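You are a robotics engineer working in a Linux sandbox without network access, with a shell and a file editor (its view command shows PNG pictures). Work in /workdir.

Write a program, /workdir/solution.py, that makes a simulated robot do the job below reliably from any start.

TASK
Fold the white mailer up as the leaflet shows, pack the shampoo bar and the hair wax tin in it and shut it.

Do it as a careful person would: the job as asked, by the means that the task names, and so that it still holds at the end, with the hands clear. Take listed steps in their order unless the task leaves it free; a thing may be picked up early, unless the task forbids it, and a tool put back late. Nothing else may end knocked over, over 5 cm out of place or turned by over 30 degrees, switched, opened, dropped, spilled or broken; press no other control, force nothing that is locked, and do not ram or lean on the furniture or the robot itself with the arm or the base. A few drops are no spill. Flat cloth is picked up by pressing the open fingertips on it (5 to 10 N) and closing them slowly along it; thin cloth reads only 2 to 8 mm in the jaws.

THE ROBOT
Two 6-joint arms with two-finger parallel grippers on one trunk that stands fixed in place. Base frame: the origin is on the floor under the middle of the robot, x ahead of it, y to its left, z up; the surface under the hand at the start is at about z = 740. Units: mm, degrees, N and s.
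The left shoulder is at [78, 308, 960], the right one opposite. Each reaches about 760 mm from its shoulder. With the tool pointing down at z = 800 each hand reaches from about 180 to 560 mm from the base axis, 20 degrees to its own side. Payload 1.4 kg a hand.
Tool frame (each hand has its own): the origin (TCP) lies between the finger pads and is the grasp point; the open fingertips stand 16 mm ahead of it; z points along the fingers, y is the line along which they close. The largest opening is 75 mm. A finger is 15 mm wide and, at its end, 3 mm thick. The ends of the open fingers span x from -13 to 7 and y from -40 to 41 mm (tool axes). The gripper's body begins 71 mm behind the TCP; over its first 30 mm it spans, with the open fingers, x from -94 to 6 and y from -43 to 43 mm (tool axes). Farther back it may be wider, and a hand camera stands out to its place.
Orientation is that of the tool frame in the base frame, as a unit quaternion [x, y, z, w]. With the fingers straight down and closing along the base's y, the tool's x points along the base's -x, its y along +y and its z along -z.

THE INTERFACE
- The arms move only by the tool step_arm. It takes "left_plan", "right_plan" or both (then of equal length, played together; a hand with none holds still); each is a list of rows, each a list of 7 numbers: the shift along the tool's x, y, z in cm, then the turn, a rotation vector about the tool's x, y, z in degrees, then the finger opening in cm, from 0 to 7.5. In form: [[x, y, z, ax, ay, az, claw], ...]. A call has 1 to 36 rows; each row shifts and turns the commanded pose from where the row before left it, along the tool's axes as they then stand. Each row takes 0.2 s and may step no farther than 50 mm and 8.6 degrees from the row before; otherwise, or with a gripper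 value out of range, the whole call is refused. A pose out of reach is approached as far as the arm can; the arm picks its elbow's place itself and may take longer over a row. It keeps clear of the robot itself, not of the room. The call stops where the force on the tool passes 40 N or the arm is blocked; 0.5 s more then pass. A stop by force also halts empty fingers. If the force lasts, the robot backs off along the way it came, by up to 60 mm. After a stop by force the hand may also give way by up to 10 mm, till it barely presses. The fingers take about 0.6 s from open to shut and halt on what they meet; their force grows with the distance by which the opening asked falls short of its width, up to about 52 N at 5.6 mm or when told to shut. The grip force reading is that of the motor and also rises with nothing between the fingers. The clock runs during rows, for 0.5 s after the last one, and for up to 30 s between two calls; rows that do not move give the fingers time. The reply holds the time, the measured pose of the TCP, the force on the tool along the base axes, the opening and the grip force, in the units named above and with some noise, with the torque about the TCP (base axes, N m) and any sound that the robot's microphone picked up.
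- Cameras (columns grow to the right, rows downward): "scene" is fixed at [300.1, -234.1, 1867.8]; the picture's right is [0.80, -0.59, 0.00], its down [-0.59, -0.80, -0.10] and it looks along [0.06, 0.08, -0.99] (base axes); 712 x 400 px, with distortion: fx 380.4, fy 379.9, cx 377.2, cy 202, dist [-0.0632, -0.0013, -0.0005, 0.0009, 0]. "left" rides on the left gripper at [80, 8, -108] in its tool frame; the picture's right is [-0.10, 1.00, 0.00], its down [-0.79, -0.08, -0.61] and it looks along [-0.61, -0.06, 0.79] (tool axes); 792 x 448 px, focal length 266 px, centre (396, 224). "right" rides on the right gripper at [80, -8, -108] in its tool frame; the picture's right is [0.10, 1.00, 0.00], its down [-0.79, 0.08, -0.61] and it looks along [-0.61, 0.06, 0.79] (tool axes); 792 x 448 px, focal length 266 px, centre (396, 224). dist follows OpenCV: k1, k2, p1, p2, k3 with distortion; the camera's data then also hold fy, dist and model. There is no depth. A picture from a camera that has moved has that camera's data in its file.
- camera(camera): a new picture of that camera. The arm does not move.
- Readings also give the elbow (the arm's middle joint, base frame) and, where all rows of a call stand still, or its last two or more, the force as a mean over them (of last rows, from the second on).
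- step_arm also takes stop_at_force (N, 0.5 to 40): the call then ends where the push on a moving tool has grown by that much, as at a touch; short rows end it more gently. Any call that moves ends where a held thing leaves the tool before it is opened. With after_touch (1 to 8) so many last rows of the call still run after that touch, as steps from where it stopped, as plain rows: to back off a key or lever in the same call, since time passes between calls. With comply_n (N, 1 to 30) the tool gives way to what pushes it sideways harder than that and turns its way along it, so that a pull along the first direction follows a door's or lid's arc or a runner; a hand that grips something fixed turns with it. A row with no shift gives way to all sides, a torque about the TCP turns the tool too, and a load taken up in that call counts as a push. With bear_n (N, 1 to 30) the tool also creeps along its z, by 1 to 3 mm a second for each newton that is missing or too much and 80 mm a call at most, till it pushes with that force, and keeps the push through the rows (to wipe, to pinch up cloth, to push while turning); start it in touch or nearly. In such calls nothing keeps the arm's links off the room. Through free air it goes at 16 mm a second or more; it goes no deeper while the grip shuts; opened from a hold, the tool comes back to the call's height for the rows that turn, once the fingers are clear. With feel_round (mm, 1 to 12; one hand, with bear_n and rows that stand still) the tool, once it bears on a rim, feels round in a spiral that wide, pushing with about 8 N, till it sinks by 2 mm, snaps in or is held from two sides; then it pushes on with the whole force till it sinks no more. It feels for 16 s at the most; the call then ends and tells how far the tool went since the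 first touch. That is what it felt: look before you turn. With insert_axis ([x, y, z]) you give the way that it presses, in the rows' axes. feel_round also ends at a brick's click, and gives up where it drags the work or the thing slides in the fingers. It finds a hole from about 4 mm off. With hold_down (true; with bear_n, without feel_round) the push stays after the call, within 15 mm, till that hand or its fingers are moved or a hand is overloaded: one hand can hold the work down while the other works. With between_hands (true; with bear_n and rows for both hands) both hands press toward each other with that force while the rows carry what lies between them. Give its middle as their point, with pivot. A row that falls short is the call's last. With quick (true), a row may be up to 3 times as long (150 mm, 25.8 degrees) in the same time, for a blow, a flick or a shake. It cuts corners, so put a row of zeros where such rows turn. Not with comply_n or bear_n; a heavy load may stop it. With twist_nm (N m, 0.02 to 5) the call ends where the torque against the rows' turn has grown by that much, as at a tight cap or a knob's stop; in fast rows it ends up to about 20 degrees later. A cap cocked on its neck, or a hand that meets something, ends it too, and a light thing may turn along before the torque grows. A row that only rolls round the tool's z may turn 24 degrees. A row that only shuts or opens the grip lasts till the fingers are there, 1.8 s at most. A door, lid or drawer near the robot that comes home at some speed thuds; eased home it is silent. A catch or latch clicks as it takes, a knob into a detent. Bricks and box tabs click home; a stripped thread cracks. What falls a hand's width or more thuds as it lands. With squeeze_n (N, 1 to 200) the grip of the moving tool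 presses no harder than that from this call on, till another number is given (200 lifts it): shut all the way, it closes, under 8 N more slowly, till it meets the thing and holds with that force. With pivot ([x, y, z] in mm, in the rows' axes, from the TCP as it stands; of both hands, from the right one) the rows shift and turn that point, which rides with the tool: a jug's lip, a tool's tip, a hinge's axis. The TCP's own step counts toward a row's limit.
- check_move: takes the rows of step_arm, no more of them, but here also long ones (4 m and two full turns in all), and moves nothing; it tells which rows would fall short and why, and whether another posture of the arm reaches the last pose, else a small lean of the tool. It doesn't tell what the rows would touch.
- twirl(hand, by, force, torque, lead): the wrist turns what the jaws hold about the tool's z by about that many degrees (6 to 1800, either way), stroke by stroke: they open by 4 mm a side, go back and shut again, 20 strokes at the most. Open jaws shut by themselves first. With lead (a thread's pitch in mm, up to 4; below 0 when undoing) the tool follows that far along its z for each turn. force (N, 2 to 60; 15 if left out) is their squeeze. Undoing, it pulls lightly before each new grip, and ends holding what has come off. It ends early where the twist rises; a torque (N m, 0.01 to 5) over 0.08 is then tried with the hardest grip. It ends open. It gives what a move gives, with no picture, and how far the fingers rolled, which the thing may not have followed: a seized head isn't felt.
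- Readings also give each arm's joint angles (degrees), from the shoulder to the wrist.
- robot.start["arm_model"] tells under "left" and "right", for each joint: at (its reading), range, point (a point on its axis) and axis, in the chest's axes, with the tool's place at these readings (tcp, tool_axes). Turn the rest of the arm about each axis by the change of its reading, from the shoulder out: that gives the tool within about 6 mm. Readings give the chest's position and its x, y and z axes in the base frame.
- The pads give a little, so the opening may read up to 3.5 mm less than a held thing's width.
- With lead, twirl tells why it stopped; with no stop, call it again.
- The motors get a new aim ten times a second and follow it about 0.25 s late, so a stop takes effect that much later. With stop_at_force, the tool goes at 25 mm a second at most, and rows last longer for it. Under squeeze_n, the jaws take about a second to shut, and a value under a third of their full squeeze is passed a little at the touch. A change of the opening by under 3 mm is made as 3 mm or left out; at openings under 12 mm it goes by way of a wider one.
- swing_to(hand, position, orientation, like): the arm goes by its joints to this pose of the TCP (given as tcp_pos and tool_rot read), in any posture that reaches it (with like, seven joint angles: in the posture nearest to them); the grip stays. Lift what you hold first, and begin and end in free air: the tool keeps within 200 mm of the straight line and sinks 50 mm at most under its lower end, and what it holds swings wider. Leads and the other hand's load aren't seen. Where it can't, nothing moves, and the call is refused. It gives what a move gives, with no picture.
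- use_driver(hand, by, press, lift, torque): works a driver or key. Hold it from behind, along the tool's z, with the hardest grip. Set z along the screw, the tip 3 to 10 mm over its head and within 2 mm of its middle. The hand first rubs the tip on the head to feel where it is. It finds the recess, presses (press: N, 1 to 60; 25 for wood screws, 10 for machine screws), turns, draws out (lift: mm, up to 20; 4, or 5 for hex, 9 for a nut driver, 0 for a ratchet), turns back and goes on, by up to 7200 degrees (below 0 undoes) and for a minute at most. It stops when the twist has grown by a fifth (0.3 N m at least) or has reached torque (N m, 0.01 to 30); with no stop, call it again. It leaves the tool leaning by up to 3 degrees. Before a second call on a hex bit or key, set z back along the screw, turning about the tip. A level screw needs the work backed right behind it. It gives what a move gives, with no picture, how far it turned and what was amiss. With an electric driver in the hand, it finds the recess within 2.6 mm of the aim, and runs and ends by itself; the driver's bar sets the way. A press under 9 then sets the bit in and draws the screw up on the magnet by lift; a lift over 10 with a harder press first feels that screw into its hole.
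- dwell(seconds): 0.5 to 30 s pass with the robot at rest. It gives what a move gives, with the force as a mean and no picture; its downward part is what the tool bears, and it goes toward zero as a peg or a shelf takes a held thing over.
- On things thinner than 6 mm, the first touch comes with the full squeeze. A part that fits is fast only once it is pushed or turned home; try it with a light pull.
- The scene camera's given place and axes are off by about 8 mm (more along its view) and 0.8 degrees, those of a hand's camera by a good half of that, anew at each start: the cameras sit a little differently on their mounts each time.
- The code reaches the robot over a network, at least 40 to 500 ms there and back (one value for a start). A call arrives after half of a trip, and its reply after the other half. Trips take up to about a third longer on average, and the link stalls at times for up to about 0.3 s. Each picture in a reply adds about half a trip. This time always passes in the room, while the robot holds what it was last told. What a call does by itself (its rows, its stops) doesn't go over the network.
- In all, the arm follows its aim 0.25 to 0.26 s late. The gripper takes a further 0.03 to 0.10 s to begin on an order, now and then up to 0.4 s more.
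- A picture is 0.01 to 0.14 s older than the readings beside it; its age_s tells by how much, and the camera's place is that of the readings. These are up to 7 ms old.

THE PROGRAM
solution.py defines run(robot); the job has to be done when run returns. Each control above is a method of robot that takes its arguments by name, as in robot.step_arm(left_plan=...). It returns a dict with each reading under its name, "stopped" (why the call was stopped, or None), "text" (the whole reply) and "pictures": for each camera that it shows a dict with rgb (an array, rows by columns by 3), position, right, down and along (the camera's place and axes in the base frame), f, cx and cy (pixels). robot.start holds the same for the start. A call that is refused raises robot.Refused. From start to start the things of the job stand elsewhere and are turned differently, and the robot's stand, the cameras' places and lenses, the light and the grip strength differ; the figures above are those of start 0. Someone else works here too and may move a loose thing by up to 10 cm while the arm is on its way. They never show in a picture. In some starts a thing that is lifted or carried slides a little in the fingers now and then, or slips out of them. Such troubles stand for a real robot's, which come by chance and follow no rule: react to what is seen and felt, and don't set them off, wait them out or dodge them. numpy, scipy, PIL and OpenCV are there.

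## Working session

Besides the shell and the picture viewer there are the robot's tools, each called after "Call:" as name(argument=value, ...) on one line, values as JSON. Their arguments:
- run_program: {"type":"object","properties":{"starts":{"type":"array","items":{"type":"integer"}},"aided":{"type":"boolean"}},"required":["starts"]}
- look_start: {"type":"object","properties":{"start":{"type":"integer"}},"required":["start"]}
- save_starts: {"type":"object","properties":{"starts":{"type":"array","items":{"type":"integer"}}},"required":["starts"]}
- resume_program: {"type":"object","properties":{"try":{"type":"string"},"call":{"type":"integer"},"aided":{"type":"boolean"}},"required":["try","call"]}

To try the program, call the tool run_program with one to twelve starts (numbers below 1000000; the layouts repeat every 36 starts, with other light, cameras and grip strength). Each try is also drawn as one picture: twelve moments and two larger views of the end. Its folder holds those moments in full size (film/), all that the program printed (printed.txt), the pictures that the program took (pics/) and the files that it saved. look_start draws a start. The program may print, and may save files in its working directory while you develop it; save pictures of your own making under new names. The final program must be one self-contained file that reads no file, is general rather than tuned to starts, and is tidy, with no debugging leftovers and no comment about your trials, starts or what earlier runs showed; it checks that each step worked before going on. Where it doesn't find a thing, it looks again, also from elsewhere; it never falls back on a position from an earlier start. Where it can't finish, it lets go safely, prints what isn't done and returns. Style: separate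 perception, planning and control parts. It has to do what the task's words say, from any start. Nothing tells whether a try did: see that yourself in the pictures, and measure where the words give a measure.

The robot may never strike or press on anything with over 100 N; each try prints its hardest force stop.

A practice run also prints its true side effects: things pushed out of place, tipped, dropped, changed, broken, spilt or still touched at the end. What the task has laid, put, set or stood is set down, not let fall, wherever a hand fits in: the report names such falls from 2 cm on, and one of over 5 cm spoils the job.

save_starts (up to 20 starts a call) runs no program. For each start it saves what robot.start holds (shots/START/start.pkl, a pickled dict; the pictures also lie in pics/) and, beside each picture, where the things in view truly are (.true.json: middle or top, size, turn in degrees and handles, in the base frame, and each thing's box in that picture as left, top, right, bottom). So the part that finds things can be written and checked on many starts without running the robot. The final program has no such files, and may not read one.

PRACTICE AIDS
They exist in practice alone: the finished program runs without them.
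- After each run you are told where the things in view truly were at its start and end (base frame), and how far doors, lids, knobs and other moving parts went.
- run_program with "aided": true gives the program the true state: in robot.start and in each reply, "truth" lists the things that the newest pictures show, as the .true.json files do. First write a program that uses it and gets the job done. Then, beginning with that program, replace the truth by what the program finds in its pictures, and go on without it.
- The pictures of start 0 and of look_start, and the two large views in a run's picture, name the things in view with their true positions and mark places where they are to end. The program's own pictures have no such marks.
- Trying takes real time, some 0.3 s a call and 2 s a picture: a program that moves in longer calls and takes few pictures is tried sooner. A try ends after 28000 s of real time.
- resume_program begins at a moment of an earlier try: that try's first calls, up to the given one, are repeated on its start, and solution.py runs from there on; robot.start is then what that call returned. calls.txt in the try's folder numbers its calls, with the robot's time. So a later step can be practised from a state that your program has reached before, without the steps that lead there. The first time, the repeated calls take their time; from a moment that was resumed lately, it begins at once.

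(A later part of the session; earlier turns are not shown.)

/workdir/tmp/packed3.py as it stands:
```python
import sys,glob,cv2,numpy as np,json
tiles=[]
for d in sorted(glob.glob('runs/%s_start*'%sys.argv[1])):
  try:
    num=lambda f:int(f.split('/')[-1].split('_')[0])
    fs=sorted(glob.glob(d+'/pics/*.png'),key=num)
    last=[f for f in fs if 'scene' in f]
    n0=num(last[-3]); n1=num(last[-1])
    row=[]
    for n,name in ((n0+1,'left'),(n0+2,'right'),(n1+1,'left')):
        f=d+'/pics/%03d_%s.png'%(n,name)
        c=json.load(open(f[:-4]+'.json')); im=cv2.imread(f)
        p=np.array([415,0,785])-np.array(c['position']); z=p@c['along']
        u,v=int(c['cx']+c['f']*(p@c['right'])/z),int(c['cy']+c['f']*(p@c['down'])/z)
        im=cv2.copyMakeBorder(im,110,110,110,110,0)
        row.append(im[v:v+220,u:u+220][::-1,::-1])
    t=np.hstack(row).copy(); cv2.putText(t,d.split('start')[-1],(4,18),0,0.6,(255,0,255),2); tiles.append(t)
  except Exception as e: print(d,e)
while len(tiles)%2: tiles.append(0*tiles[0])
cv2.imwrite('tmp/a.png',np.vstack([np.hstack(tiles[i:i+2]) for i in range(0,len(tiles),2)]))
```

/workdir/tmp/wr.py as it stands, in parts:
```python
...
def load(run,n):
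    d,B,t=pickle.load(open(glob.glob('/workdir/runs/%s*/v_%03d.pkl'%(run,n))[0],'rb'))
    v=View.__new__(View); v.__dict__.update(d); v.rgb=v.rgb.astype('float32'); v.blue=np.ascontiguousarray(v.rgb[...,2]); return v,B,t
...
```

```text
truly, at the start (base frame, mm): white mailer middle [450.0, -155.0, 741.0], turned 41.0 degrees; shampoo bar middle [531.0, 314.0, 750.0], turned -39.0 degrees; white mailer inside top [448.0, -152.0, 743.0], turned 41.0 degrees; hair wax tin middle [394.0, -381.0, 749.0], turned -144.0 degrees; white mailer left wall top middle [339.0, -252.0, 741.0], turned to -0.0 degrees (shut 90.0, open 0.0); white mailer left outer wall middle [364.0, -230.0, 741.0], turned to -0.0 degrees (shut 90.0, open 0.0); white mailer left inner wall middle [314.0, -274.0, 741.0], turned to -0.0 degrees (shut 90.0, open 0.0); white mailer left back ear middle [320.0, -162.0, 741.0], turned to 0.0 degrees (shut 90.0, open 0.0); white mailer left front ear middle [426.0, -283.0, 741.0], turned to -0.0 degrees (shut 90.0, open 0.0); white mailer left lid wing middle [272.0, -95.0, 741.0], turned to 0.0 degrees (shut 90.0, open 0.0); white mailer back wall middle [396.0, -93.0, 741.0], turned to -0.0 degrees (shut 90.0, open 0.0); white mailer front wall middle [504.0, -217.0, 741.0], turned to 0.0 degrees (shut 90.0, open 0.0); white mailer lid middle [343.0, -33.0, 741.0], turned to -0.0 degrees (shut 90.0, open 0.0); white mailer right back ear middle [475.0, -27.0, 741.0], turned to 0.0 degrees (shut 90.0, open 0.0); white mailer tuck flap middle [293.0, 25.0, 741.0], turned to -0.0 degrees (shut 90.0, open 0.0); white mailer right outer wall middle [536.0, -80.0, 741.0], turned to -0.0 degrees (shut 90.0, open 0.0)
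truly, at the end (base frame, mm): white mailer middle [410.0, -6.0, 741.0], turned -89.0 degrees; white mailer right wall top middle [411.0, -87.0, 802.0], turned to 94.2 degrees (shut 90.0, open 0.0); white mailer left wall top middle [409.0, 74.0, 802.0], turned to 93.9 degrees (shut 90.0, open 0.0); white mailer right outer wall middle [411.0, -90.0, 772.0], turned to 89.6 degrees (shut 90.0, open 0.0); white mailer left outer wall middle [409.0, 77.0, 772.0], turned to 89.6 degrees (shut 90.0, open 0.0); white mailer right lid wing middle [411.0, -78.0, 782.0], turned to 90.2 degrees (shut 90.0, open 0.0); white mailer right inner wall middle [411.0, -83.0, 772.0], turned to 85.1 degrees (shut 90.0, open 0.0); white mailer left lid wing middle [409.0, 66.0, 782.0], turned to 88.9 degrees (shut 90.0, open 0.0); white mailer left inner wall middle [409.0, 70.0, 772.0], turned to 85.4 degrees (shut 90.0, open 0.0); white mailer lid middle [411.0, -6.0, 804.0], turned to 87.6 degrees (shut 90.0, open 0.0); white mailer tuck flap middle [361.0, -7.0, 778.0], turned to 92.0 degrees (shut 90.0, open 0.0); white mailer front wall middle [358.0, -7.0, 772.0], turned to 89.4 degrees (shut 90.0, open 0.0); white mailer back wall middle [461.0, -6.0, 772.0], turned to 90.9 degrees (shut 90.0, open 0.0)
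truly, parts that move: white mailer left wall top turns from 90 (shut) to 0 (open) degrees: -0 at the start, -0 to 97.9 on the way, 93.9 at the end; white mailer left outer wall turns from 90 (shut) to 0 (open) degrees: -0 at the start, -0 to 90.4 on the way, 89.6 at the end; white mailer left inner wall turns from 90 (shut) to 0 (open) degrees: -0 at the start, -0 to 112.2 on the way, 85.4 at the end; white mailer left back ear turns from 90 (shut) to 0 (open) degrees: 0 at the start, -22.6 to 158.6 on the way, 89.4 at the end; white mailer left front ear turns from 90 (shut) to 0 (open) degrees: -0 at the start, -14.2 to 164.7 on the way, 89.4 at the end; white mailer left lid wing turns from 90 (shut) to 0 (open) degrees: 0 at the start, 0 to 149.4 on the way, 88.9 at the end; white mailer back wall turns from 90 (shut) to 0 (open) degrees: -0 at the start, -0 to 144.5 on the way, 90.9 at the end; white mailer front wall turns from 90 (shut) to 0 (open) degrees: 0 at the start, 0 to 141.7 on the way, 89.4 at the end
Trouble when trying to shut the lid: the lid is not shut.
Trouble when trying to shut the lid: the card is not between the fingers.
Trouble when trying to shut the lid: the card is not between the fingers.
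Trouble when trying to shut the lid: the card is not between the fingers.
Trouble when trying to shut the lid: the card is not between the fingers.
Not done: shut the lid.

start 238: the program ran to its end; ended at 1107 s after 627 calls; force stops 0; side effects: none; picture: runs/109_start238/film.png
truly, at the start (base frame, mm): white mailer middle [434.0, -45.0, 741.0], turned -121.0 degrees; shampoo bar middle [490.0, 274.0, 750.0], turned -46.0 degrees; white mailer inside top [438.0, -47.0, 743.0], turned -121.0 degrees; hair wax tin middle [410.0, -412.0, 749.0], turned -7.0 degrees; white mailer left front ear middle [418.0, 84.0, 741.0], turned to -0.0 degrees (shut 90.0, open 0.0); white mailer front wall middle [364.0, -3.0, 741.0], turned to 0.0 degrees (shut 90.0, open 0.0); white mailer left outer wall middle [493.0, 53.0, 741.0], turned to -0.0 degrees (shut 90.0, open 0.0); white mailer right inner wall middle [341.0, -200.0, 741.0], turned to -0.0 degrees (shut 90.0, open 0.0); white mailer left wall top middle [511.0, 82.0, 741.0], turned to -0.0 degrees (shut 90.0, open 0.0); white mailer right wall top middle [358.0, -172.0, 741.0], turned to -0.0 degrees (shut 90.0, open 0.0); white mailer right front ear middle [312.0, -91.0, 741.0], turned to -0.0 degrees (shut 90.0, open 0.0); white mailer right outer wall middle [375.0, -143.0, 741.0], turned to -0.0 degrees (shut 90.0, open 0.0); white mailer left inner wall middle [528.0, 110.0, 741.0], turned to -0.0 degrees (shut 90.0, open 0.0); white mailer right back ear middle [450.0, -174.0, 741.0], turned to 0.0 degrees (shut 90.0, open 0.0); white mailer left back ear middle [556.0, 1.0, 741.0], turned to 0.0 degrees (shut 90.0, open 0.0); white mailer back wall middle [505.0, -87.0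, 741.0], turned to -0.0 degrees (shut 90.0, open 0.0)
truly, at the end (base frame, mm): white mailer left wall top middle [414.0, 82.0, 802.0], turned to 94.0 degrees (shut 90.0, open 0.0); white mailer right wall top middle [415.0, -78.0, 802.0], turned to 94.1 degrees (shut 90.0, open 0.0); white mailer left outer wall middle [414.0, 85.0, 772.0], turned to 89.6 degrees (shut 90.0, open 0.0); white mailer left inner wall middle [414.0, 78.0, 772.0], turned to 85.3 degrees (shut 90.0, open 0.0); white mailer left lid wing middle [415.0, 74.0, 778.0], turned to 89.0 degrees (shut 90.0, open 0.0); white mailer right outer wall middle [415.0, -82.0, 772.0], turned to 89.6 degrees (shut 90.0, open 0.0); white mailer right inner wall middle [415.0, -74.0, 772.0], turned to 85.2 degrees (shut 90.0, open 0.0); white mailer right lid wing middle [417.0, -70.0, 778.0], turned to 89.0 degrees (shut 90.0, open 0.0); white mailer lid middle [415.0, 2.0, 800.0], turned to 91.5 degrees (shut 90.0, open 0.0); white mailer front wall middle [363.0, 1.0, 772.0], turned to 89.3 degrees (shut 90.0, open 0.0); white mailer back wall middle [466.0, 2.0, 772.0], turned to 91.1 degrees (shut 90.0, open 0.0)
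truly, parts that move: white mailer left front ear turns from 90 (shut) to 0 (open) degrees: -0 at the start, -8.5 to 164 on the way, 89.4 at the end; white mailer front wall turns from 90 (shut) to 0 (open) degrees: 0 at the start, 0 to 138.9 on the way, 89.3 at the end; white mailer left outer wall turns from 90 (shut) to 0 (open) degrees: -0 at the start, -0 to 90.5 on the way, 89.6 at the end; white mailer right inner wall turns from 90 (shut) to 0 (open) degrees: -0 at the start, -0 to 110.8 on the way, 85.2 at the end; white mailer left wall top turns from 90 (shut) to 0 (open) degrees: -0 at the start, -0 to 98 on the way, 94 at the end; white mailer right wall top turns from 90 (shut) to 0 (open) degrees: -0 at the start, -0 to 98.8 on the way, 94.1 at the end; white mailer right front ear turns from 90 (shut) to 0 (open) degrees: -0 at the start, -8.5 to 165.2 on the way, 89.8 at the end; white mailer right outer wall turns from 90 (shut) to 0 (open) degrees: -0 at the start, -0 to 90.5 on the way, 89.6 at the end
Trouble when trying to make room on the left: stopped in row 7 (left hand): the held thing left the tool; the commanded pose is now the measured one.
Trouble when trying to pack the thing on the left: stopped in row 3 (left hand): the held thing left the tool; the commanded pose is now the measured one.
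The mailer is folded, packed and shut.

start 239: the program ran to its end; ended at 1149 s after 569 calls; force stops 0; side effects: none; picture: runs/109_start239/film.png
truly, at the start (base frame, mm): white mailer middle [356.0, 61.0, 741.0], turned -75.0 degrees; shampoo bar middle [451.0, 364.0, 750.0], turned 131.0 degrees; white mailer inside top [360.0, 62.0, 743.0], turned -75.0 degrees; hair wax tin middle [496.0, -317.0, 749.0], turned 152.0 degrees; white mailer right front ear middle [304.0, -58.0, 741.0], turned to -0.0 degrees (shut 90.0, open 0.0); white mailer right wall top middle [393.0, -82.0, 741.0], turned to -0.0 degrees (shut 90.0, open 0.0); white mailer right inner wall middle [402.0, -114.0, 741.0], turned to -0.0 degrees (shut 90.0, open 0.0); white mailer right outer wall middle [385.0, -49.0, 741.0], turned to -0.0 degrees (shut 90.0, open 0.0); white mailer front wall middle [277.0, 41.0, 741.0], turned to 0.0 degrees (shut 90.0, open 0.0); white mailer right back ear middle [460.0, -18.0, 741.0], turned to 0.0 degrees (shut 90.0, open 0.0); white mailer back wall middle [436.0, 82.0, 741.0], turned to -0.0 degrees (shut 90.0, open 0.0); white mailer right lid wing middle [537.0, 11.0, 741.0], turned to 0.0 degrees (shut 90.0, open 0.0); white mailer left front ear middle [253.0, 140.0, 741.0], turned to -0.0 degrees (shut 90.0, open 0.0); white mailer left inner wall middle [311.0, 236.0, 741.0], turned to -0.0 degrees (shut 90.0, open 0.0); white mailer left outer wall middle [328.0, 171.0, 741.0], turned to -0.0 degrees (shut 90.0, open 0.0); white mailer lid middle [513.0, 102.0, 741.0], turned to -0.0 degrees (shut 90.0, open 0.0)
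truly, at the end (base frame, mm): white mailer middle [410.0, 8.0, 741.0], turned -89.0 degrees; white mailer left wall top middle [409.0, 88.0, 802.0], turned to 94.4 degrees (shut 90.0, open 0.0); white mailer right wall top middle [411.0, -72.0, 802.0], turned to 94.0 degrees (shut 90.0, open 0.0); white mailer left outer wall middle [409.0, 91.0, 772.0], turned to 89.6 degrees (shut 90.0, open 0.0); white mailer right outer wall middle [411.0, -76.0, 772.0], turned to 89.6 degrees (shut 90.0, open 0.0); white mailer left inner wall middle [409.0, 84.0, 772.0], turned to 85.0 degrees (shut 90.0, open 0.0); white mailer left lid wing middle [410.0, 80.0, 778.0], turned to 89.0 degrees (shut 90.0, open 0.0); white mailer right inner wall middle [411.0, -69.0, 772.0], turned to 85.3 degrees (shut 90.0, open 0.0); white mailer right lid wing middle [412.0, -64.0, 778.0], turned to 91.2 degrees (shut 90.0, open 0.0); white mailer lid middle [410.0, 8.0, 800.0], turned to 91.4 degrees (shut 90.0, open 0.0); white mailer front wall middle [358.0, 7.0, 772.0], turned to 89.3 degrees (shut 90.0, open 0.0); white mailer tuck flap middle [361.0, 7.0, 771.0], turned to 88.1 degrees (shut 90.0, open 0.0); white mailer back wall middle [461.0, 8.0, 772.0], turned to 91.1 degrees (shut 90.0, open 0.0)
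truly, parts that move: white mailer right front ear turns from 90 (shut) to 0 (open) degrees: -0 at the start, -18.4 to 167.7 on the way, 89.6 at the end; white mailer right wall top turns from 90 (shut) to 0 (open) degrees: -0 at the start, -0 to 99 on the way, 94 at the end; white mailer right inner wall turns from 90 (shut) to 0 (open) degrees: -0 at the start, -0 to 110.9 on the way, 85.3 at the end; white mailer right outer wall turns from 90 (shut) to 0 (open) degrees: -0 at the start, -0 to 90.4 on the way, 89.6 at the end; white mailer front wall turns from 90 (shut) to 0 (open) degrees: 0 at the start, 0 to 143 on the way, 89.3 at the end; white mailer right back ear turns from 90 (shut) to 0 (open) degrees: 0 at the start, -22.5 to 165.9 on the way, 90.9 at the end; white mailer back wall turns from 90 (shut) to 0 (open) degrees: -0 at the start, -0 to 144.5 on the way, 91.1 at the end; white mailer right lid wing turns from 90 (shut) to 0 (open) degrees: 0 at the start, -1.8 to 154 on the way, 91.2 at the end
The mailer is folded, packed and shut.

start 240: the program ran to its end; ended at 1107 s after 550 calls; force stops 0; side effects: none; picture: runs/109_start240/film.png
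truly, at the start (base frame, mm): white mailer middle [377.0, -125.0, 741.0], turned -122.0 degrees; shampoo bar middle [313.0, 245.0, 750.0], turned -110.0 degrees; white mailer inside top [381.0, -127.0, 743.0], turned -122.0 degrees; hair wax tin middle [385.0, -490.0, 749.0], turned 175.0 degrees; white mailer left front ear middle [362.0, 5.0, 741.0], turned to -0.0 degrees (shut 90.0, open 0.0); white mailer front wall middle [308.0, -82.0, 741.0], turned to 0.0 degrees (shut 90.0, open 0.0); white mailer left outer wall middle [437.0, -28.0, 741.0], turned to -0.0 degrees (shut 90.0, open 0.0); white mailer left wall top middle [455.0, 1.0, 741.0], turned to -0.0 degrees (shut 90.0, open 0.0); white mailer right front ear middle [255.0, -170.0, 741.0], turned to -0.0 degrees (shut 90.0, open 0.0); white mailer left inner wall middle [472.0, 29.0, 741.0], turned to -0.0 degrees (shut 90.0, open 0.0); white mailer left back ear middle [500.0, -80.0, 741.0], turned to 0.0 degrees (shut 90.0, open 0.0); white mailer right outer wall middle [317.0, -222.0, 741.0], turned to -0.0 degrees (shut 90.0, open 0.0); white mailer back wall middle [447.0, -168.0, 741.0], turned to -0.0 degrees (shut 90.0, open 0.0); white mailer right inner wall middle [282.0, -279.0, 741.0], turned to -0.0 degrees (shut 90.0, open 0.0); white mailer right wall top middle [300.0, -251.0, 741.0], turned to -0.0 degrees (shut 90.0, open 0.0); white mailer right back ear middle [392.0, -254.0, 741.0], turned to 0.0 degrees (shut 90.0, open 0.0)
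truly, at the end (base frame, mm): white mailer right wall top middle [407.0, -94.0, 802.0], turned to 94.1 degrees (shut 90.0, open 0.0); white mailer left wall top middle [410.0, 66.0, 802.0], turned to 94.0 degrees (shut 90.0, open 0.0); white mailer right outer wall middle [407.0, -97.0, 772.0], turned to 89.6 degrees (shut 90.0, open 0.0); white mailer right inner wall middle [407.0, -90.0, 772.0], turned to 85.2 degrees (shut 90.0, open 0.0); white mailer right lid wing middle [408.0, -86.0, 778.0], turned to 89.0 degrees (shut 90.0, open 0.0); white mailer left outer wall middle [410.0, 70.0, 772.0], turned to 89.6 degrees (shut 90.0, open 0.0); white mailer left inner wall middle [410.0, 62.0, 772.0], turned to 85.3 degrees (shut 90.0, open 0.0); white mailer left lid wing middle [411.0, 58.0, 778.0], turned to 89.0 degrees (shut 90.0, open 0.0); white mailer lid middle [409.0, -14.0, 800.0], turned to 91.5 degrees (shut 90.0, open 0.0); white mailer front wall middle [356.0, -13.0, 772.0], turned to 89.3 degrees (shut 90.0, open 0.0); white mailer back wall middle [459.0, -15.0, 772.0], turned to 91.0 degrees (shut 90.0, open 0.0)
truly, parts that move: white mailer left front ear turns from 90 (shut) to 0 (open) degrees: -0 at the start, -12.1 to 166.4 on the way, 89.4 at the end; white mailer front wall turns from 90 (shut) to 0 (open) degrees: 0 at the start, 0 to 140.7 on the way, 89.3 at the end; white mailer left outer wall turns from 90 (shut) to 0 (open) degrees: -0 at the start, -0 to 90.5 on the way, 89.6 at the end; white mailer left wall top turns from 90 (shut) to 0 (open) degrees: -0 at the start, -0 to 98.3 on the way, 94 at the end; white mailer right front ear turns from 90 (shut) to 0 (open) degrees: -0 at the start, -12.1 to 161.3 on the way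, 89.7 at the end; white mailer left inner wall turns from 90 (shut) to 0 (open) degrees: -0 at the start, -0 to 112.4 on the way, 85.3 at the end; white mailer left back ear turns from 90 (shut) to 0 (open) degrees: 0 at the start, -24 to 159.5 on the way, 89.4 at the end; white mailer right outer wall turns from 90 (shut) to 0 (open) degrees: -0 at the start, -0 to 90.4 on the way, 89.6 at the end
The mailer is folded, packed and shut.

start 241: the program ran to its end; ended at 1142 s after 560 calls; force stops 0; side effects: none; picture: runs/109_start241/film.png
truly, at the start (base frame, mm): white mailer middle [420.0, -5.0, 741.0], turned 30.0 degrees; shampoo bar middle [601.0, 261.0, 750.0], turned -72.0 degrees; white mailer inside top [418.0, -1.0, 743.0], turned 30.0 degrees; hair wax tin middle [477.0, -329.0, 749.0], turned 31.0 degrees; white mailer left inner wall middle [263.0, -95.0, 741.0], turned to -0.0 degrees (shut 90.0, open 0.0); white mailer left wall top middle [292.0, -79.0, 741.0], turned to -0.0 degrees (shut 90.0, open 0.0); white mailer left outer wall middle [321.0, -62.0, 741.0], turned to -0.0 degrees (shut 90.0, open 0.0); white mailer left back ear middle [291.0, 14.0, 741.0], turned to 0.0 degrees (shut 90.0, open 0.0); white mailer left front ear middle [371.0, -126.0, 741.0], turned to -0.0 degrees (shut 90.0, open 0.0); white mailer left lid wing middle [257.0, 89.0, 741.0], turned to 0.0 degrees (shut 90.0, open 0.0); white mailer back wall middle [379.0, 66.0, 741.0], turned to -0.0 degrees (shut 90.0, open 0.0); white mailer front wall middle [461.0, -75.0, 741.0], turned to 0.0 degrees (shut 90.0, open 0.0); white mailer lid middle [338.0, 136.0, 741.0], turned to -0.0 degrees (shut 90.0, open 0.0); white mailer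 tuck flap middle [300.0, 202.0, 741.0], turned to -0.0 degrees (shut 90.0, open 0.0); white mailer right back ear middle [468.0, 116.0, 741.0], turned to 0.0 degrees (shut 90.0, open 0.0); white mailer right outer wall middle [518.0, 52.0, 741.0], turned to -0.0 degrees (shut 90.0, open 0.0)
truly, at the end (base frame, mm): white mailer left wall top middle [412.0, 76.0, 802.0], turned to 94.0 degrees (shut 90.0, open 0.0); white mailer right wall top middle [415.0, -84.0, 802.0], turned to 94.1 degrees (shut 90.0, open 0.0); white mailer left outer wall middle [412.0, 80.0, 772.0], turned to 89.6 degrees (shut 90.0, open 0.0); white mailer right outer wall middle [415.0, -87.0, 772.0], turned to 89.6 degrees (shut 90.0, open 0.0); white mailer left inner wall middle [412.0, 73.0, 772.0], turned to 85.3 degrees (shut 90.0, open 0.0); white mailer left lid wing middle [413.0, 69.0, 778.0], turned to 89.0 degrees (shut 90.0, open 0.0); white mailer right inner wall middle [415.0, -80.0, 772.0], turned to 85.2 degrees (shut 90.0, open 0.0); white mailer right lid wing middle [416.0, -76.0, 778.0], turned to 89.0 degrees (shut 90.0, open 0.0); white mailer lid middle [414.0, -4.0, 800.0], turned to 91.5 degrees (shut 90.0, open 0.0); white mailer front wall middle [362.0, -5.0, 772.0], turned to 89.3 degrees (shut 90.0, open 0.0); white mailer back wall middle [464.0, -3.0, 772.0], turned to 91.1 degrees (shut 90.0, open 0.0)
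truly, parts that move: white mailer left inner wall turns from 90 (shut) to 0 (open) degrees: -0 at the start, -0 to 109.8 on the way, 85.3 at the end; white mailer left wall top turns from 90 (shut) to 0 (open) degrees: -0 at the start, -0 to 98.8 on the way, 94 at the end; white mailer left outer wall turns from 90 (shut) to 0 (open) degrees: -0 at the start, -0 to 90.5 on the way, 89.6 at the end; white mailer left back ear turns from 90 (shut) to 0 (open) degrees: 0 at the start, -24.1 to 155.3 on the way, 89.4 at the end; white mailer left front ear turns from 90 (shut) to 0 (open) degrees: -0 at the start, -17.4 to 165.2 on the way, 89.4 at the end; white mailer left lid wing turns from 90 (shut) to 0 (open) degrees: 0 at the start, 0 to 149.2 on the way, 89 at the end; white mailer back wall turns from 90 (shut) to 0 (open) degrees: -0 at the start, -0 to 145.1 on the way, 91.1 at the end; white mailer front wall turns from 90 (shut) to 0 (open) degrees: 0 at the start, 0 to 142.6 on the way, 89.3 at the end
The mailer is folded, packed and shut.

start 242: the program ran to its end; ended at 1181 s after 550 calls; force stops 0; side effects: none; picture: runs/109_start242/film.png
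truly, at the start (base frame, mm): white mailer middle [343.0, -45.0, 741.0], turned -167.0 degrees; shampoo bar middle [443.0, 338.0, 750.0], turned 104.0 degrees; white mailer inside top [344.0, -49.0, 743.0], turned -167.0 degrees; hair wax tin middle [366.0, -389.0, 749.0], turned 51.0 degrees; white mailer lid middle [378.0, -203.0, 741.0], turned to -0.0 degrees (shut 90.0, open 0.0); white mailer back wall middle [361.0, -125.0, 741.0], turned to -0.0 degrees (shut 90.0, open 0.0); white mailer front wall middle [325.0, 35.0, 741.0], turned to 0.0 degrees (shut 90.0, open 0.0); white mailer right lid wing middle [286.0, -224.0, 741.0], turned to 0.0 degrees (shut 90.0, open 0.0); white mailer right back ear middle [260.0, -146.0, 741.0], turned to 0.0 degrees (shut 90.0, open 0.0); white mailer left front ear middle [425.0, 56.0, 741.0], turned to -0.0 degrees (shut 90.0, open 0.0); white mailer left lid wing middle [470.0, -183.0, 741.0], turned to 0.0 degrees (shut 90.0, open 0.0); white mailer tuck flap middle [395.0, -278.0, 741.0], turned to -0.0 degrees (shut 90.0, open 0.0); white mailer left back ear middle [460.0, -101.0, 741.0], turned to 0.0 degrees (shut 90.0, open 0.0); white mailer right front ear middle [225.0, 12.0, 741.0], turned to -0.0 degrees (shut 90.0, open 0.0); white mailer right outer wall middle [232.0, -69.0, 741.0], turned to -0.0 degrees (shut 90.0, open 0.0); white mailer left outer wall middle [454.0, -20.0, 741.0], turned to -0.0 degrees (shut 90.0, open 0.0)
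truly, at the end (base frame, mm): white mailer left wall top middle [419.0, 82.0, 802.0], turned to 93.9 degrees (shut 90.0, open 0.0); white mailer left outer wall middle [419.0, 86.0, 772.0], turned to 89.6 degrees (shut 90.0, open 0.0); white mailer right wall top middle [420.0, -78.0, 802.0], turned to 93.9 degrees (shut 90.0, open 0.0); white mailer left inner wall middle [419.0, 79.0, 772.0], turned to 85.4 degrees (shut 90.0, open 0.0); white mailer left lid wing middle [420.0, 74.0, 778.0], turned to 90.0 degrees (shut 90.0, open 0.0); white mailer right outer wall middle [420.0, -81.0, 772.0], turned to 89.6 degrees (shut 90.0, open 0.0); white mailer right inner wall middle [420.0, -74.0, 772.0], turned to 85.4 degrees (shut 90.0, open 0.0); white mailer right lid wing middle [421.0, -68.0, 778.0], turned to 94.1 degrees (shut 90.0, open 0.0); white mailer lid middle [420.0, 2.0, 800.0], turned to 91.5 degrees (shut 90.0, open 0.0); white mailer front wall middle [368.0, 2.0, 772.0], turned to 89.3 degrees (shut 90.0, open 0.0); white mailer back wall middle [470.0, 3.0, 772.0], turned to 91.0 degrees (shut 90.0, open 0.0)
truly, parts that move: white mailer lid turns from 90 (shut) to 0 (open) degrees: -0 at the start, -22.2 to 91.5 on the way, 91.5 at the end; white mailer back wall turns from 90 (shut) to 0 (open) degrees: -0 at the start, -0 to 143.1 on the way, 91 at the end; white mailer front wall turns from 90 (shut) to 0 (open) degrees: 0 at the start, 0 to 137.4 on the way, 89.3 at the end; white mailer right lid wing turns from 90 (shut) to 0 (open) degrees: 0 at the start, -0.2 to 158.5 on the way, 94.1 at the end; white mailer right back ear turns from 90 (shut) to 0 (open) degrees: 0 at the start, -18.5 to 172 on the way, 89.5 at the end; white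 mailer left front ear turns from 90 (shut) to 0 (open) degrees: -0 at the start, -5.3 to 163.7 on the way, 89.4 at the end; white mailer left lid wing turns from 90 (shut) to 0 (open) degrees: 0 at the start, -1.7 to 151.8 on the way, 90 at the end; white mailer tuck flap turns from 90 (shut) to 0 (open) degrees: -0 at the start, -1.3 to 114.5 on the way, 88.1 at the end
The mailer is folded, packed and shut.

start 243: the program ran to its end; ended at 1308 s after 597 calls; force stops 0; side effects: none; picture: runs/109_start243/film.png
truly, at the start (base frame, mm): white mailer middle [559.0, -45.0, 741.0], turned 83.0 degrees; shampoo bar middle [530.0, 269.0, 750.0], turned -105.0 degrees; white mailer inside top [555.0, -45.0, 743.0], turned 83.0 degrees; hair wax tin middle [461.0, -325.0, 749.0], turned 76.0 degrees
truly, at the end (base frame, mm): white mailer left wall top middle [404.0, 79.0, 802.0], turned to 93.9 degrees (shut 90.0, open 0.0); white mailer right wall top middle [404.0, -82.0, 802.0], turned to 93.8 degrees (shut 90.0, open 0.0); white mailer left outer wall middle [404.0, 82.0, 772.0], turned to 89.6 degrees (shut 90.0, open 0.0); white mailer right outer wall middle [404.0, -85.0, 772.0], turned to 89.6 degrees (shut 90.0, open 0.0); white mailer left inner wall middle [404.0, 75.0, 772.0], turned to 85.4 degrees (shut 90.0, open 0.0); white mailer left lid wing middle [406.0, 71.0, 778.0], turned to 89.0 degrees (shut 90.0, open 0.0); white mailer right inner wall middle [404.0, -78.0, 772.0], turned to 85.5 degrees (shut 90.0, open 0.0); white mailer right lid wing middle [405.0, -73.0, 778.0], turned to 91.0 degrees (shut 90.0, open 0.0); white mailer lid middle [404.0, -1.0, 800.0], turned to 91.5 degrees (shut 90.0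, open 0.0); white mailer front wall middle [352.0, -1.0, 772.0], turned to 89.3 degrees (shut 90.0, open 0.0); white mailer tuck flap middle [355.0, -1.0, 771.0], turned to 88.1 degrees (shut 90.0, open 0.0); white mailer back wall middle [455.0, -2.0, 772.0], turned to 91.1 degrees (shut 90.0, open 0.0)
truly, parts that move: white mailer left lid wing turns from 90 (shut) to 0 (open) degrees: 0 at the start, 0 to 148.2 on the way, 89 at the end; white mailer left inner wall turns from 90 (shut) to 0 (open) degrees: -0 at the start, -0 to 113.5 on the way, 85.4 at the end; white mailer left back ear turns from 90 (shut) to 0 (open) degrees: 0 at the start, -25.5 to 161.6 on the way, 89.4 at the end; white mailer left wall top turns from 90 (shut) to 0 (open) degrees: -0 at the start, -0 to 98.3 on the way, 93.9 at the end; white mailer left outer wall turns from 90 (shut) to 0 (open) degrees: -0 at the start, -0 to 90.5 on the way, 89.6 at the end; white mailer right lid wing turns from 90 (shut) to 0 (open) degrees: 0 at the start, -1.5 to 153.4 on the way, 91 at the end; white mailer right back ear turns from 90 (shut) to 0 (open) degrees: 0 at the start, -25.5 to 167.9 on the way, 89.5 at the end; white mailer lid turns from 90 (shut) to 0 (open) degrees: -0 at the start, -20.5 to 91.5 on the way, 91.5 at the end
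Trouble when trying to fold the tuck and the right wing: a pose was out of reach.
The mailer is folded, packed and shut.

start 244: the program ran to its end; ended at 994 s after 571 calls; force stops 0; side effects: none; picture: runs/109_start244/film.png
truly, at the start (base frame, mm): white mailer middle [467.0, -164.0, 741.0], turned -137.0 degrees; shampoo bar middle [556.0, 131.0, 750.0], turned -52.0 degrees; white mailer inside top [470.0, -167.0, 743.0], turned -137.0 degrees; hair wax tin middle [411.0, -398.0, 749.0], turned -79.0 degrees; white mailer right inner wall middle [335.0, -288.0, 741.0], turned to -0.0 degrees (shut 90.0, open 0.0); white mailer right wall top middle [359.0, -265.0, 741.0], turned to -0.0 degrees (shut 90.0, open 0.0); white mailer right outer wall middle [384.0, -242.0, 741.0], turned to -0.0 degrees (shut 90.0, open 0.0); white mailer right back ear middle [447.0, -293.0, 741.0], turned to 0.0 degrees (shut 90.0, open 0.0); white mailer right lid wing middle [509.0, -347.0, 741.0], turned to 0.0 degrees (shut 90.0, open 0.0); white mailer right front ear middle [337.0, -176.0, 741.0], turned to -0.0 degrees (shut 90.0, open 0.0)
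truly, at the end (base frame, mm): white mailer right wall top middle [412.0, -85.0, 802.0], turned to 94.1 degrees (shut 90.0, open 0.0); white mailer left wall top middle [414.0, 76.0, 802.0], turned to 94.0 degrees (shut 90.0, open 0.0); white mailer right outer wall middle [411.0, -88.0, 772.0], turned to 89.6 degrees (shut 90.0, open 0.0); white mailer left outer wall middle [414.0, 79.0, 772.0], turned to 89.6 degrees (shut 90.0, open 0.0); white mailer right inner wall middle [412.0, -81.0, 772.0], turned to 85.2 degrees (shut 90.0, open 0.0); white mailer right lid wing middle [413.0, -77.0, 778.0], turned to 89.0 degrees (shut 90.0, open 0.0); white mailer left inner wall middle [414.0, 72.0, 772.0], turned to 85.3 degrees (shut 90.0, open 0.0); white mailer left lid wing middle [415.0, 68.0, 778.0], turned to 89.0 degrees (shut 90.0, open 0.0); white mailer lid middle [413.0, -4.0, 800.0], turned to 91.5 degrees (shut 90.0, open 0.0); white mailer front wall middle [361.0, -4.0, 772.0], turned to 89.3 degrees (shut 90.0, open 0.0); white mailer back wall middle [464.0, -5.0, 772.0], turned to 91.1 degrees (shut 90.0, open 0.0)
truly, parts that move: white mailer right inner wall turns from 90 (shut) to 0 (open) degrees: -0 at the start, -0 to 109 on the way, 85.2 at the end; white mailer right wall top turns from 90 (shut) to 0 (open) degrees: -0 at the start, -0 to 98.8 on the way, 94.1 at the end; white mailer right outer wall turns from 90 (shut) to 0 (open) degrees: -0 at the start, -0 to 90.5 on the way, 89.6 at the end; white mailer right back ear turns from 90 (shut) to 0 (open) degrees: 0 at the start, -25.3 to 169.4 on the way, 89.5 at the end; white mailer right lid wing turns from 90 (shut) to 0 (open) degrees: 0 at the start, 0 to 149 on the way,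 89 at the end; white mailer right front ear turns from 90 (shut) to 0 (open) degrees: -0 at the start, -12.6 to 164.2 on the way, 89.9 at the end; white mailer back wall turns from 90 (shut) to 0 (open) degrees: -0 at the start, -0 to 145.5 on the way, 91.1 at the end; white mailer front wall turns from 90 (shut) to 0 (open) degrees: 0 at the start, -0.2 to 140.9 on the way, 89.3 at the end
The mailer is folded, packed and shut.

start 245: the program ran to its end; ended at 1253 s after 552 calls; force stops 0; side effects: none; picture: runs/109_start245/film.png
truly, at the start (base frame, mm): white mailer middle [451.0, -109.0, 741.0], turned 39.0 degrees; shampoo bar middle [628.0, 161.0, 750.0], turned -59.0 degrees; white mailer inside top [448.0, -106.0, 743.0], turned 39.0 degrees; hair wax tin middle [495.0, -358.0, 749.0], turned -105.0 degrees; white mailer left inner wall middle [311.0, -223.0, 741.0], turned to -0.0 degrees (shut 90.0, open 0.0); white mailer tuck flap middle [299.0, 76.0, 741.0], turned to -0.0 degrees (shut 90.0, open 0.0); white mailer right lid wing middle [421.0, 77.0, 741.0], turned to 0.0 degrees (shut 90.0, open 0.0); white mailer left wall top middle [336.0, -202.0, 741.0], turned to -0.0 degrees (shut 90.0, open 0.0); white mailer left front ear middle [422.0, -236.0, 741.0], turned to -0.0 degrees (shut 90.0, open 0.0); white mailer left outer wall middle [362.0, -181.0, 741.0], turned to -0.0 degrees (shut 90.0, open 0.0)
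truly, at the end (base frame, mm): white mailer right wall top middle [415.0, -80.0, 802.0], turned to 94.1 degrees (shut 90.0, open 0.0); white mailer left wall top middle [415.0, 81.0, 802.0], turned to 94.3 degrees (shut 90.0, open 0.0); white mailer right outer wall middle [415.0, -83.0, 772.0], turned to 89.6 degrees (shut 90.0, open 0.0); white mailer right inner wall middle [415.0, -76.0, 772.0], turned to 85.2 degrees (shut 90.0, open 0.0); white mailer left outer wall middle [415.0, 84.0, 772.0], turned to 89.6 degrees (shut 90.0, open 0.0); white mailer right lid wing middle [416.0, -72.0, 778.0], turned to 89.0 degrees (shut 90.0, open 0.0); white mailer left inner wall middle [415.0, 77.0, 772.0], turned to 85.0 degrees (shut 90.0, open 0.0); white mailer left lid wing middle [417.0, 73.0, 778.0], turned to 89.0 degrees (shut 90.0, open 0.0); white mailer lid middle [416.0, 1.0, 800.0], turned to 91.5 degrees (shut 90.0, open 0.0); white mailer front wall middle [363.0, 1.0, 772.0], turned to 89.3 degrees (shut 90.0, open 0.0); white mailer back wall middle [466.0, 0.0, 772.0], turned to 91.1 degrees (shut 90.0, open 0.0)
truly, parts that move: white mailer left inner wall turns from 90 (shut) to 0 (open) degrees: -0 at the start, -0 to 112.6 on the way, 85 at the end; white mailer tuck flap turns from 90 (shut) to 0 (open) degrees: -0 at the start, -1.8 to 110.1 on the way, 88.1 at the end; white mailer right lid wing turns from 90 (shut) to 0 (open) degrees: 0 at the start, -1.9 to 149.5 on the way, 89 at the end; white mailer left wall top turns from 90 (shut) to 0 (open) degrees: -0 at the start, -0 to 98.1 on the way, 94.3 at the end; white mailer left front ear turns from 90 (shut) to 0 (open) degrees: -0 at the start, -19.5 to 165.5 on the way, 89.4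 at the end; white mailer left outer wall turns from 90 (shut) to 0 (open) degrees: -0 at the start, -0 to 90.5 on the way, 89.6 at the end; white mailer left back ear turns from 90 (shut) to 0 (open) degrees: 0 at the start, -24.7 to 166.1 on the way, 89.4 at the end; white mailer front wall turns from 90 (shut) to 0 (open) degrees: 0 at the start, 0 to 143.4 on the way, 89.3 at the end
The mailer is folded, packed and shut.
```

```bash
cd /workdir && cat tmp/pv.py && ls runs/109_start237/pics/*.png | sed 's/.*\///; s/.png//' | sort -n | awk -F_ '$1>380' | tr '\n' ' '; python3 tmp/packed3.py 109
```

```text
import sys,cv2,numpy as np,glob
run=sys.argv[1]; ims=[]
for n in sys.argv[2:]:
    f=glob.glob(f'/workdir/runs/{run}/pics/{int(n):03d}_*.png')[0]
    im=cv2.imread(f)
    if 'scene' not in f: im=im[::-1,::-1].copy()
    im=cv2.resize(im,(792,448)); cv2.putText(im,f.split('/')[-1],(5,20),0,0.7,(0,0,255),2); ims.append(im)
while len(ims)%2: ims.append(np.zeros_like(ims[0]))
cv2.imwrite('/workdir/tmp/a.png',np.vstack([np.hstack(ims[i:i+2]) for i in range(0,len(ims),2)]))
388_right 396_scene 397_left 398_right 400_left 402_left 404_left 406_left 414_scene 415_right 416_left 422_scene 423_left 424_right 425_left 427_right 428_scene 429_left 431_right 432_scene 433_left 435_right 437_right 444_scene 445_left 446_right 452_scene 453_left 454_right 455_right 457_left 462_right 463_scene 465_right 474_right 475_scene 477_right 486_right 487_scene 494_right 495_scene 499_scene 500_left 501_right 503_right 508_left 509_scene 511_left 520_left 521_scene 528_left 529_scene 533_scene 534_left 535_right 537_right 540_left 541_scene 579_scene 580_left 581_right 590_scene 591_left 592_right 593_scene 594_left 595_right 597_right 600_left 601_scene 603_left 609_left 610_scene 612_left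 630_scene 631_left 632_right 633_scene 634_left 635_right 637_right 638_scene 642_left 643_scene 645_left 651_left 652_scene 654_left 672_scene 673_left 674_right 675_scene 676_left 677_right 679_right 684_left 685_scene 687_left 693_left 694_scene 696_left 714_scene 715_left 716_right 717_scene 718_left 719_right 721_right 724_left 725_scene 727_left 733_left 734_scene 736_left runs/109_start237 [Errno 2] No such file or directory: 'runs/109_start237/pics/735_left.json'
```

View /workdir/tmp/a.png

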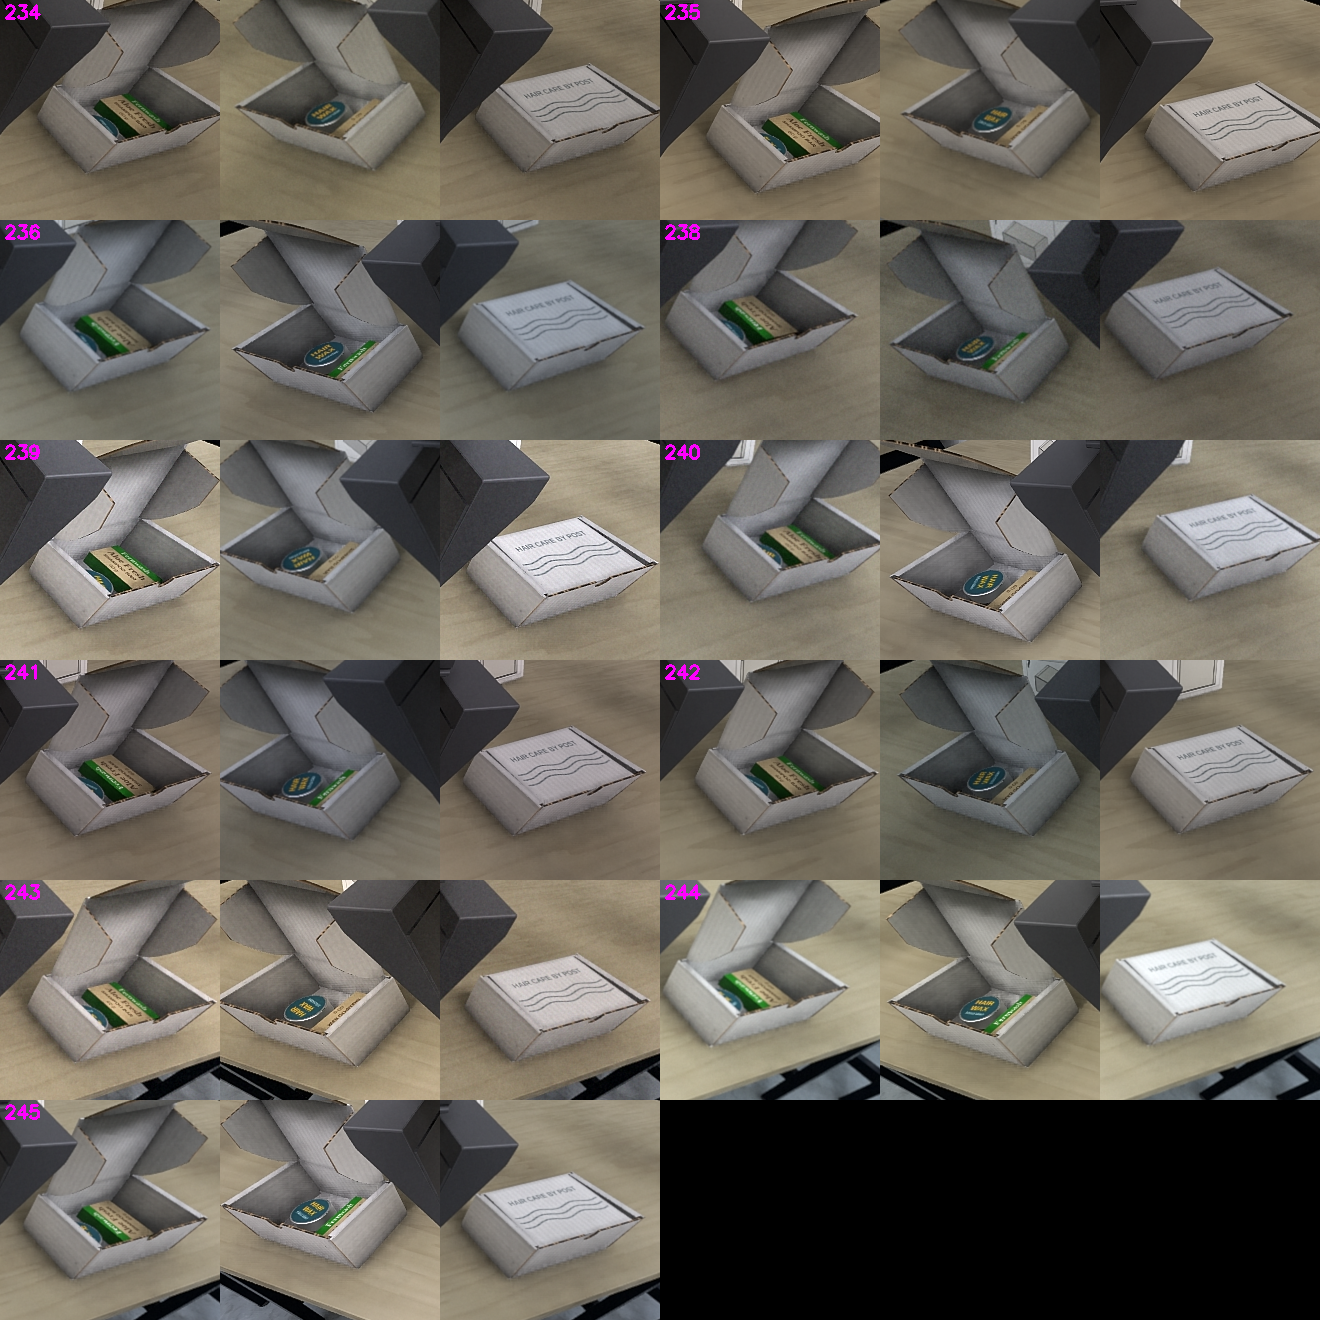

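```bash
cd /workdir && cat > tmp/crop.py <<'E'
import sys,glob,cv2,numpy as np,json
d='runs/'+sys.argv[1]; T=[]
for n in sys.argv[2:]:
    f=glob.glob(d+'/pics/%03d_*.png'%int(n))[0]
    try: c=json.load(open(f[:-4]+'.json'))
    except Exception: c=json.load(open(sorted(glob.glob(d+'/pics/*scene.json'))[0]))
    im=cv2.imread(f); p=np.array([410,0,790])-np.array(c['position']); z=p@c['along']
    u,v=int(c['cx']+c['f']*(p@c['right'])/z),int(c['cy']+c['f']*(p@c['down'])/z)
    r=int(min(c['f']*140/z,260)); im=cv2.copyMakeBorder(im,r,r,r,r,0)[v:v+2*r,u:u+2*r]
    if 'scene' not in f: im=im[::-1,::-1]
    im=cv2.resize(im,(400,400),interpolation=cv2.INTER_CUBIC); cv2.putText(im,f.split('/')[-1],(4,18),0,0.6,(255,0,255),2); T.append(im)
while len(T)%3: T.append(0*T[0])
cv2.imwrite('tmp/a.png',np.vstack([np.hstack(T[i:i+3]) for i in range(0,len(T),3)]))
E
python3 tmp/crop.py 109_start237 534 535 540 579 580 581 597 600 609; sed -n 515,562p runs/109_start237/calls.txt | tr '\n' ';'
```

```text
515 907.5 s step_arm;516 908.5 s step_arm;517 909.7 s step_arm;518 910.7 s step_arm;519 911.7 s step_arm;520 912.7 s step_arm;521 913.7 s step_arm;522 914.6 s step_arm;523 915.8 s step_arm;524 916.8 s step_arm;525 917.8 s step_arm;526 919.9 s step_arm;527 921.0 s step_arm;528 923.1 s step_arm;529 924.5 s step_arm;530 925.5 s step_arm;531 926.9 s step_arm;532 927.8 s step_arm;533 929.2 s step_arm;534 937.8 s dwell;535 940.0 s step_arm;536 942.0 s step_arm;537 946.0 s step_arm;538 947.6 s step_arm;539 951.0 s step_arm;540 951.1 s camera;541 951.2 s camera;542 951.3 s camera;543 956.1 s step_arm;544 957.1 s step_arm;545 958.3 s step_arm;546 959.3 s step_arm;547 960.2 s step_arm;548 961.2 s step_arm;549 962.4 s step_arm;550 963.4 s step_arm;551 963.4 s camera;552 963.6 s camera;553 963.7 s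 camera;554 968.5 s camera;555 968.6 s camera;556 968.7 s camera;557 975.5 s step_arm;558 975.6 s camera;559 976.7 s step_arm;560 980.3 s step_arm;561 980.4 s camera;562 980.5 s camera;Traceback (most recent call last):
  File "/workdir/tmp/crop.py", line 11, in <module>
    im=cv2.resize(im,(400,400),interpolation=cv2.INTER_CUBIC); cv2.putText(im,f.split('/')[-1],(4,18),0,0.6,(255,0,255),2); T.append(im)
cv2.error: OpenCV(4.12.0) /io/opencv/modules/imgproc/src/resize.cpp:4208: error: (-215:Assertion failed) !ssize.empty() in function 'resize'
```

View /workdir/tmp/a.png

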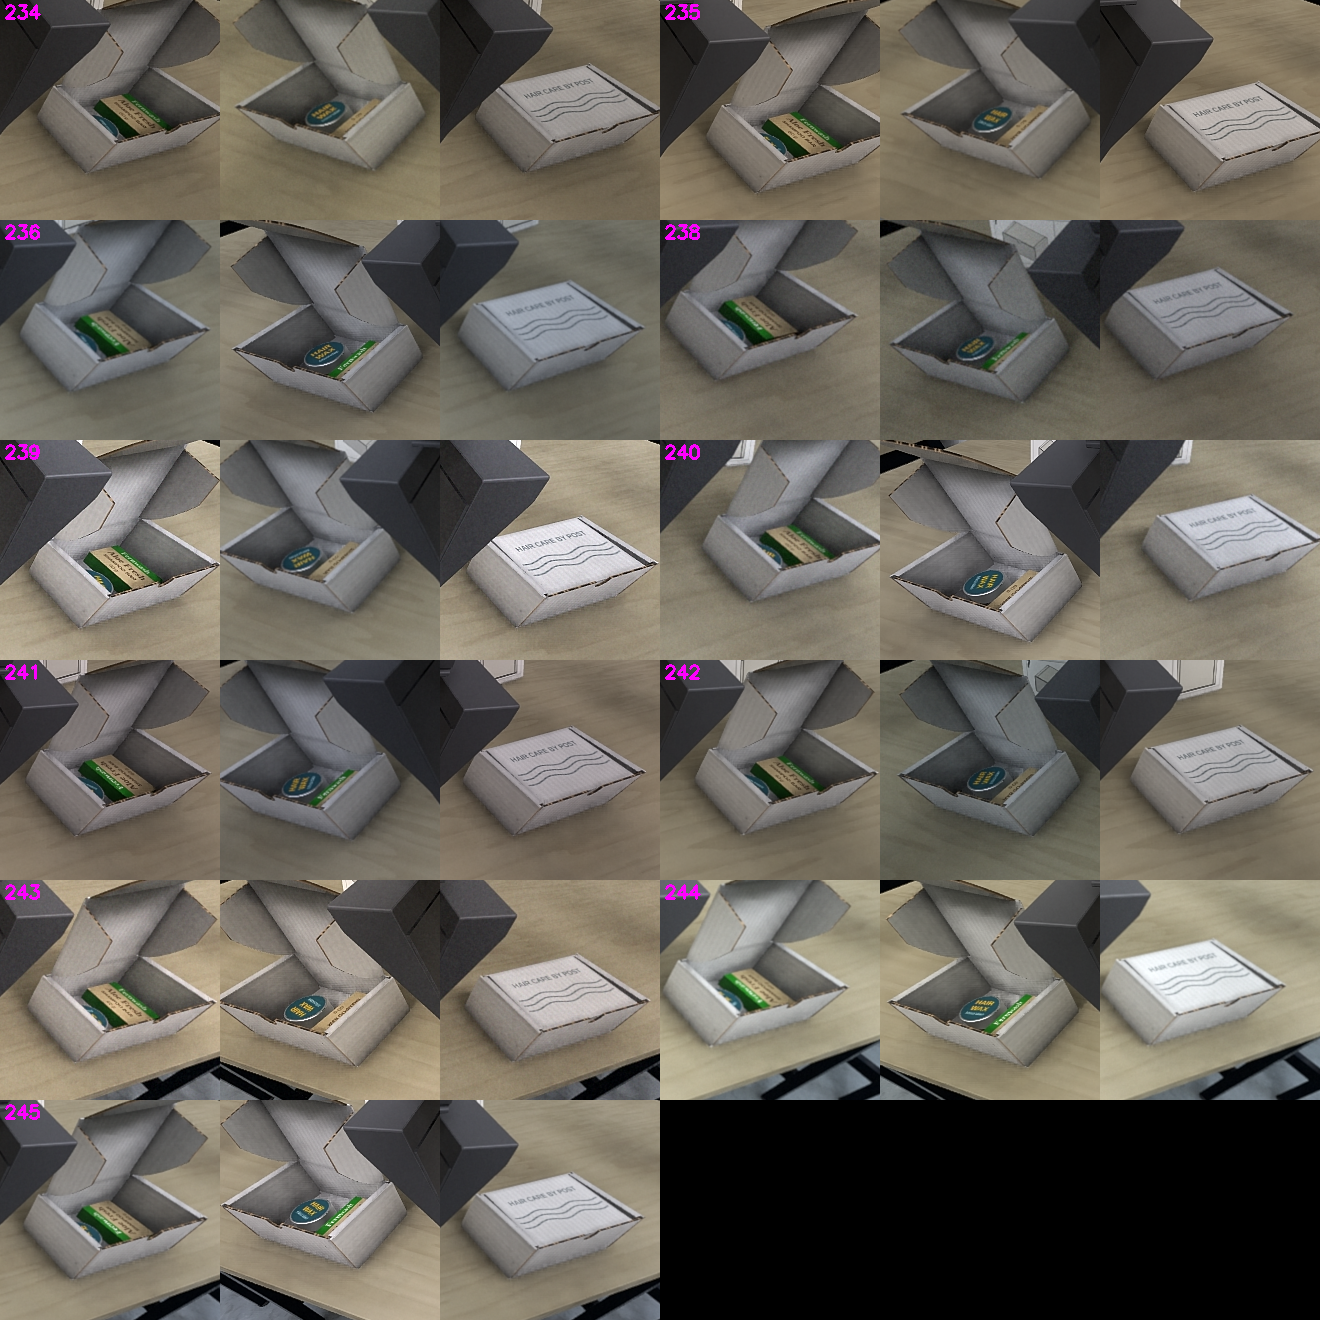

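```bash
cd /workdir && sed -i 's/    r=int(min(c\[.f.\]\*140\/z,260));/    u=int(np.clip(u,100,690)); v=int(np.clip(v,100,340)); r=int(np.clip(c["f"]*140\/z,40,260));/' tmp/crop.py && rm tmp/a.png && python3 tmp/crop.py 109_start237 534 535 540 579 580 581 597 600 609
```

```text
(no output)
```

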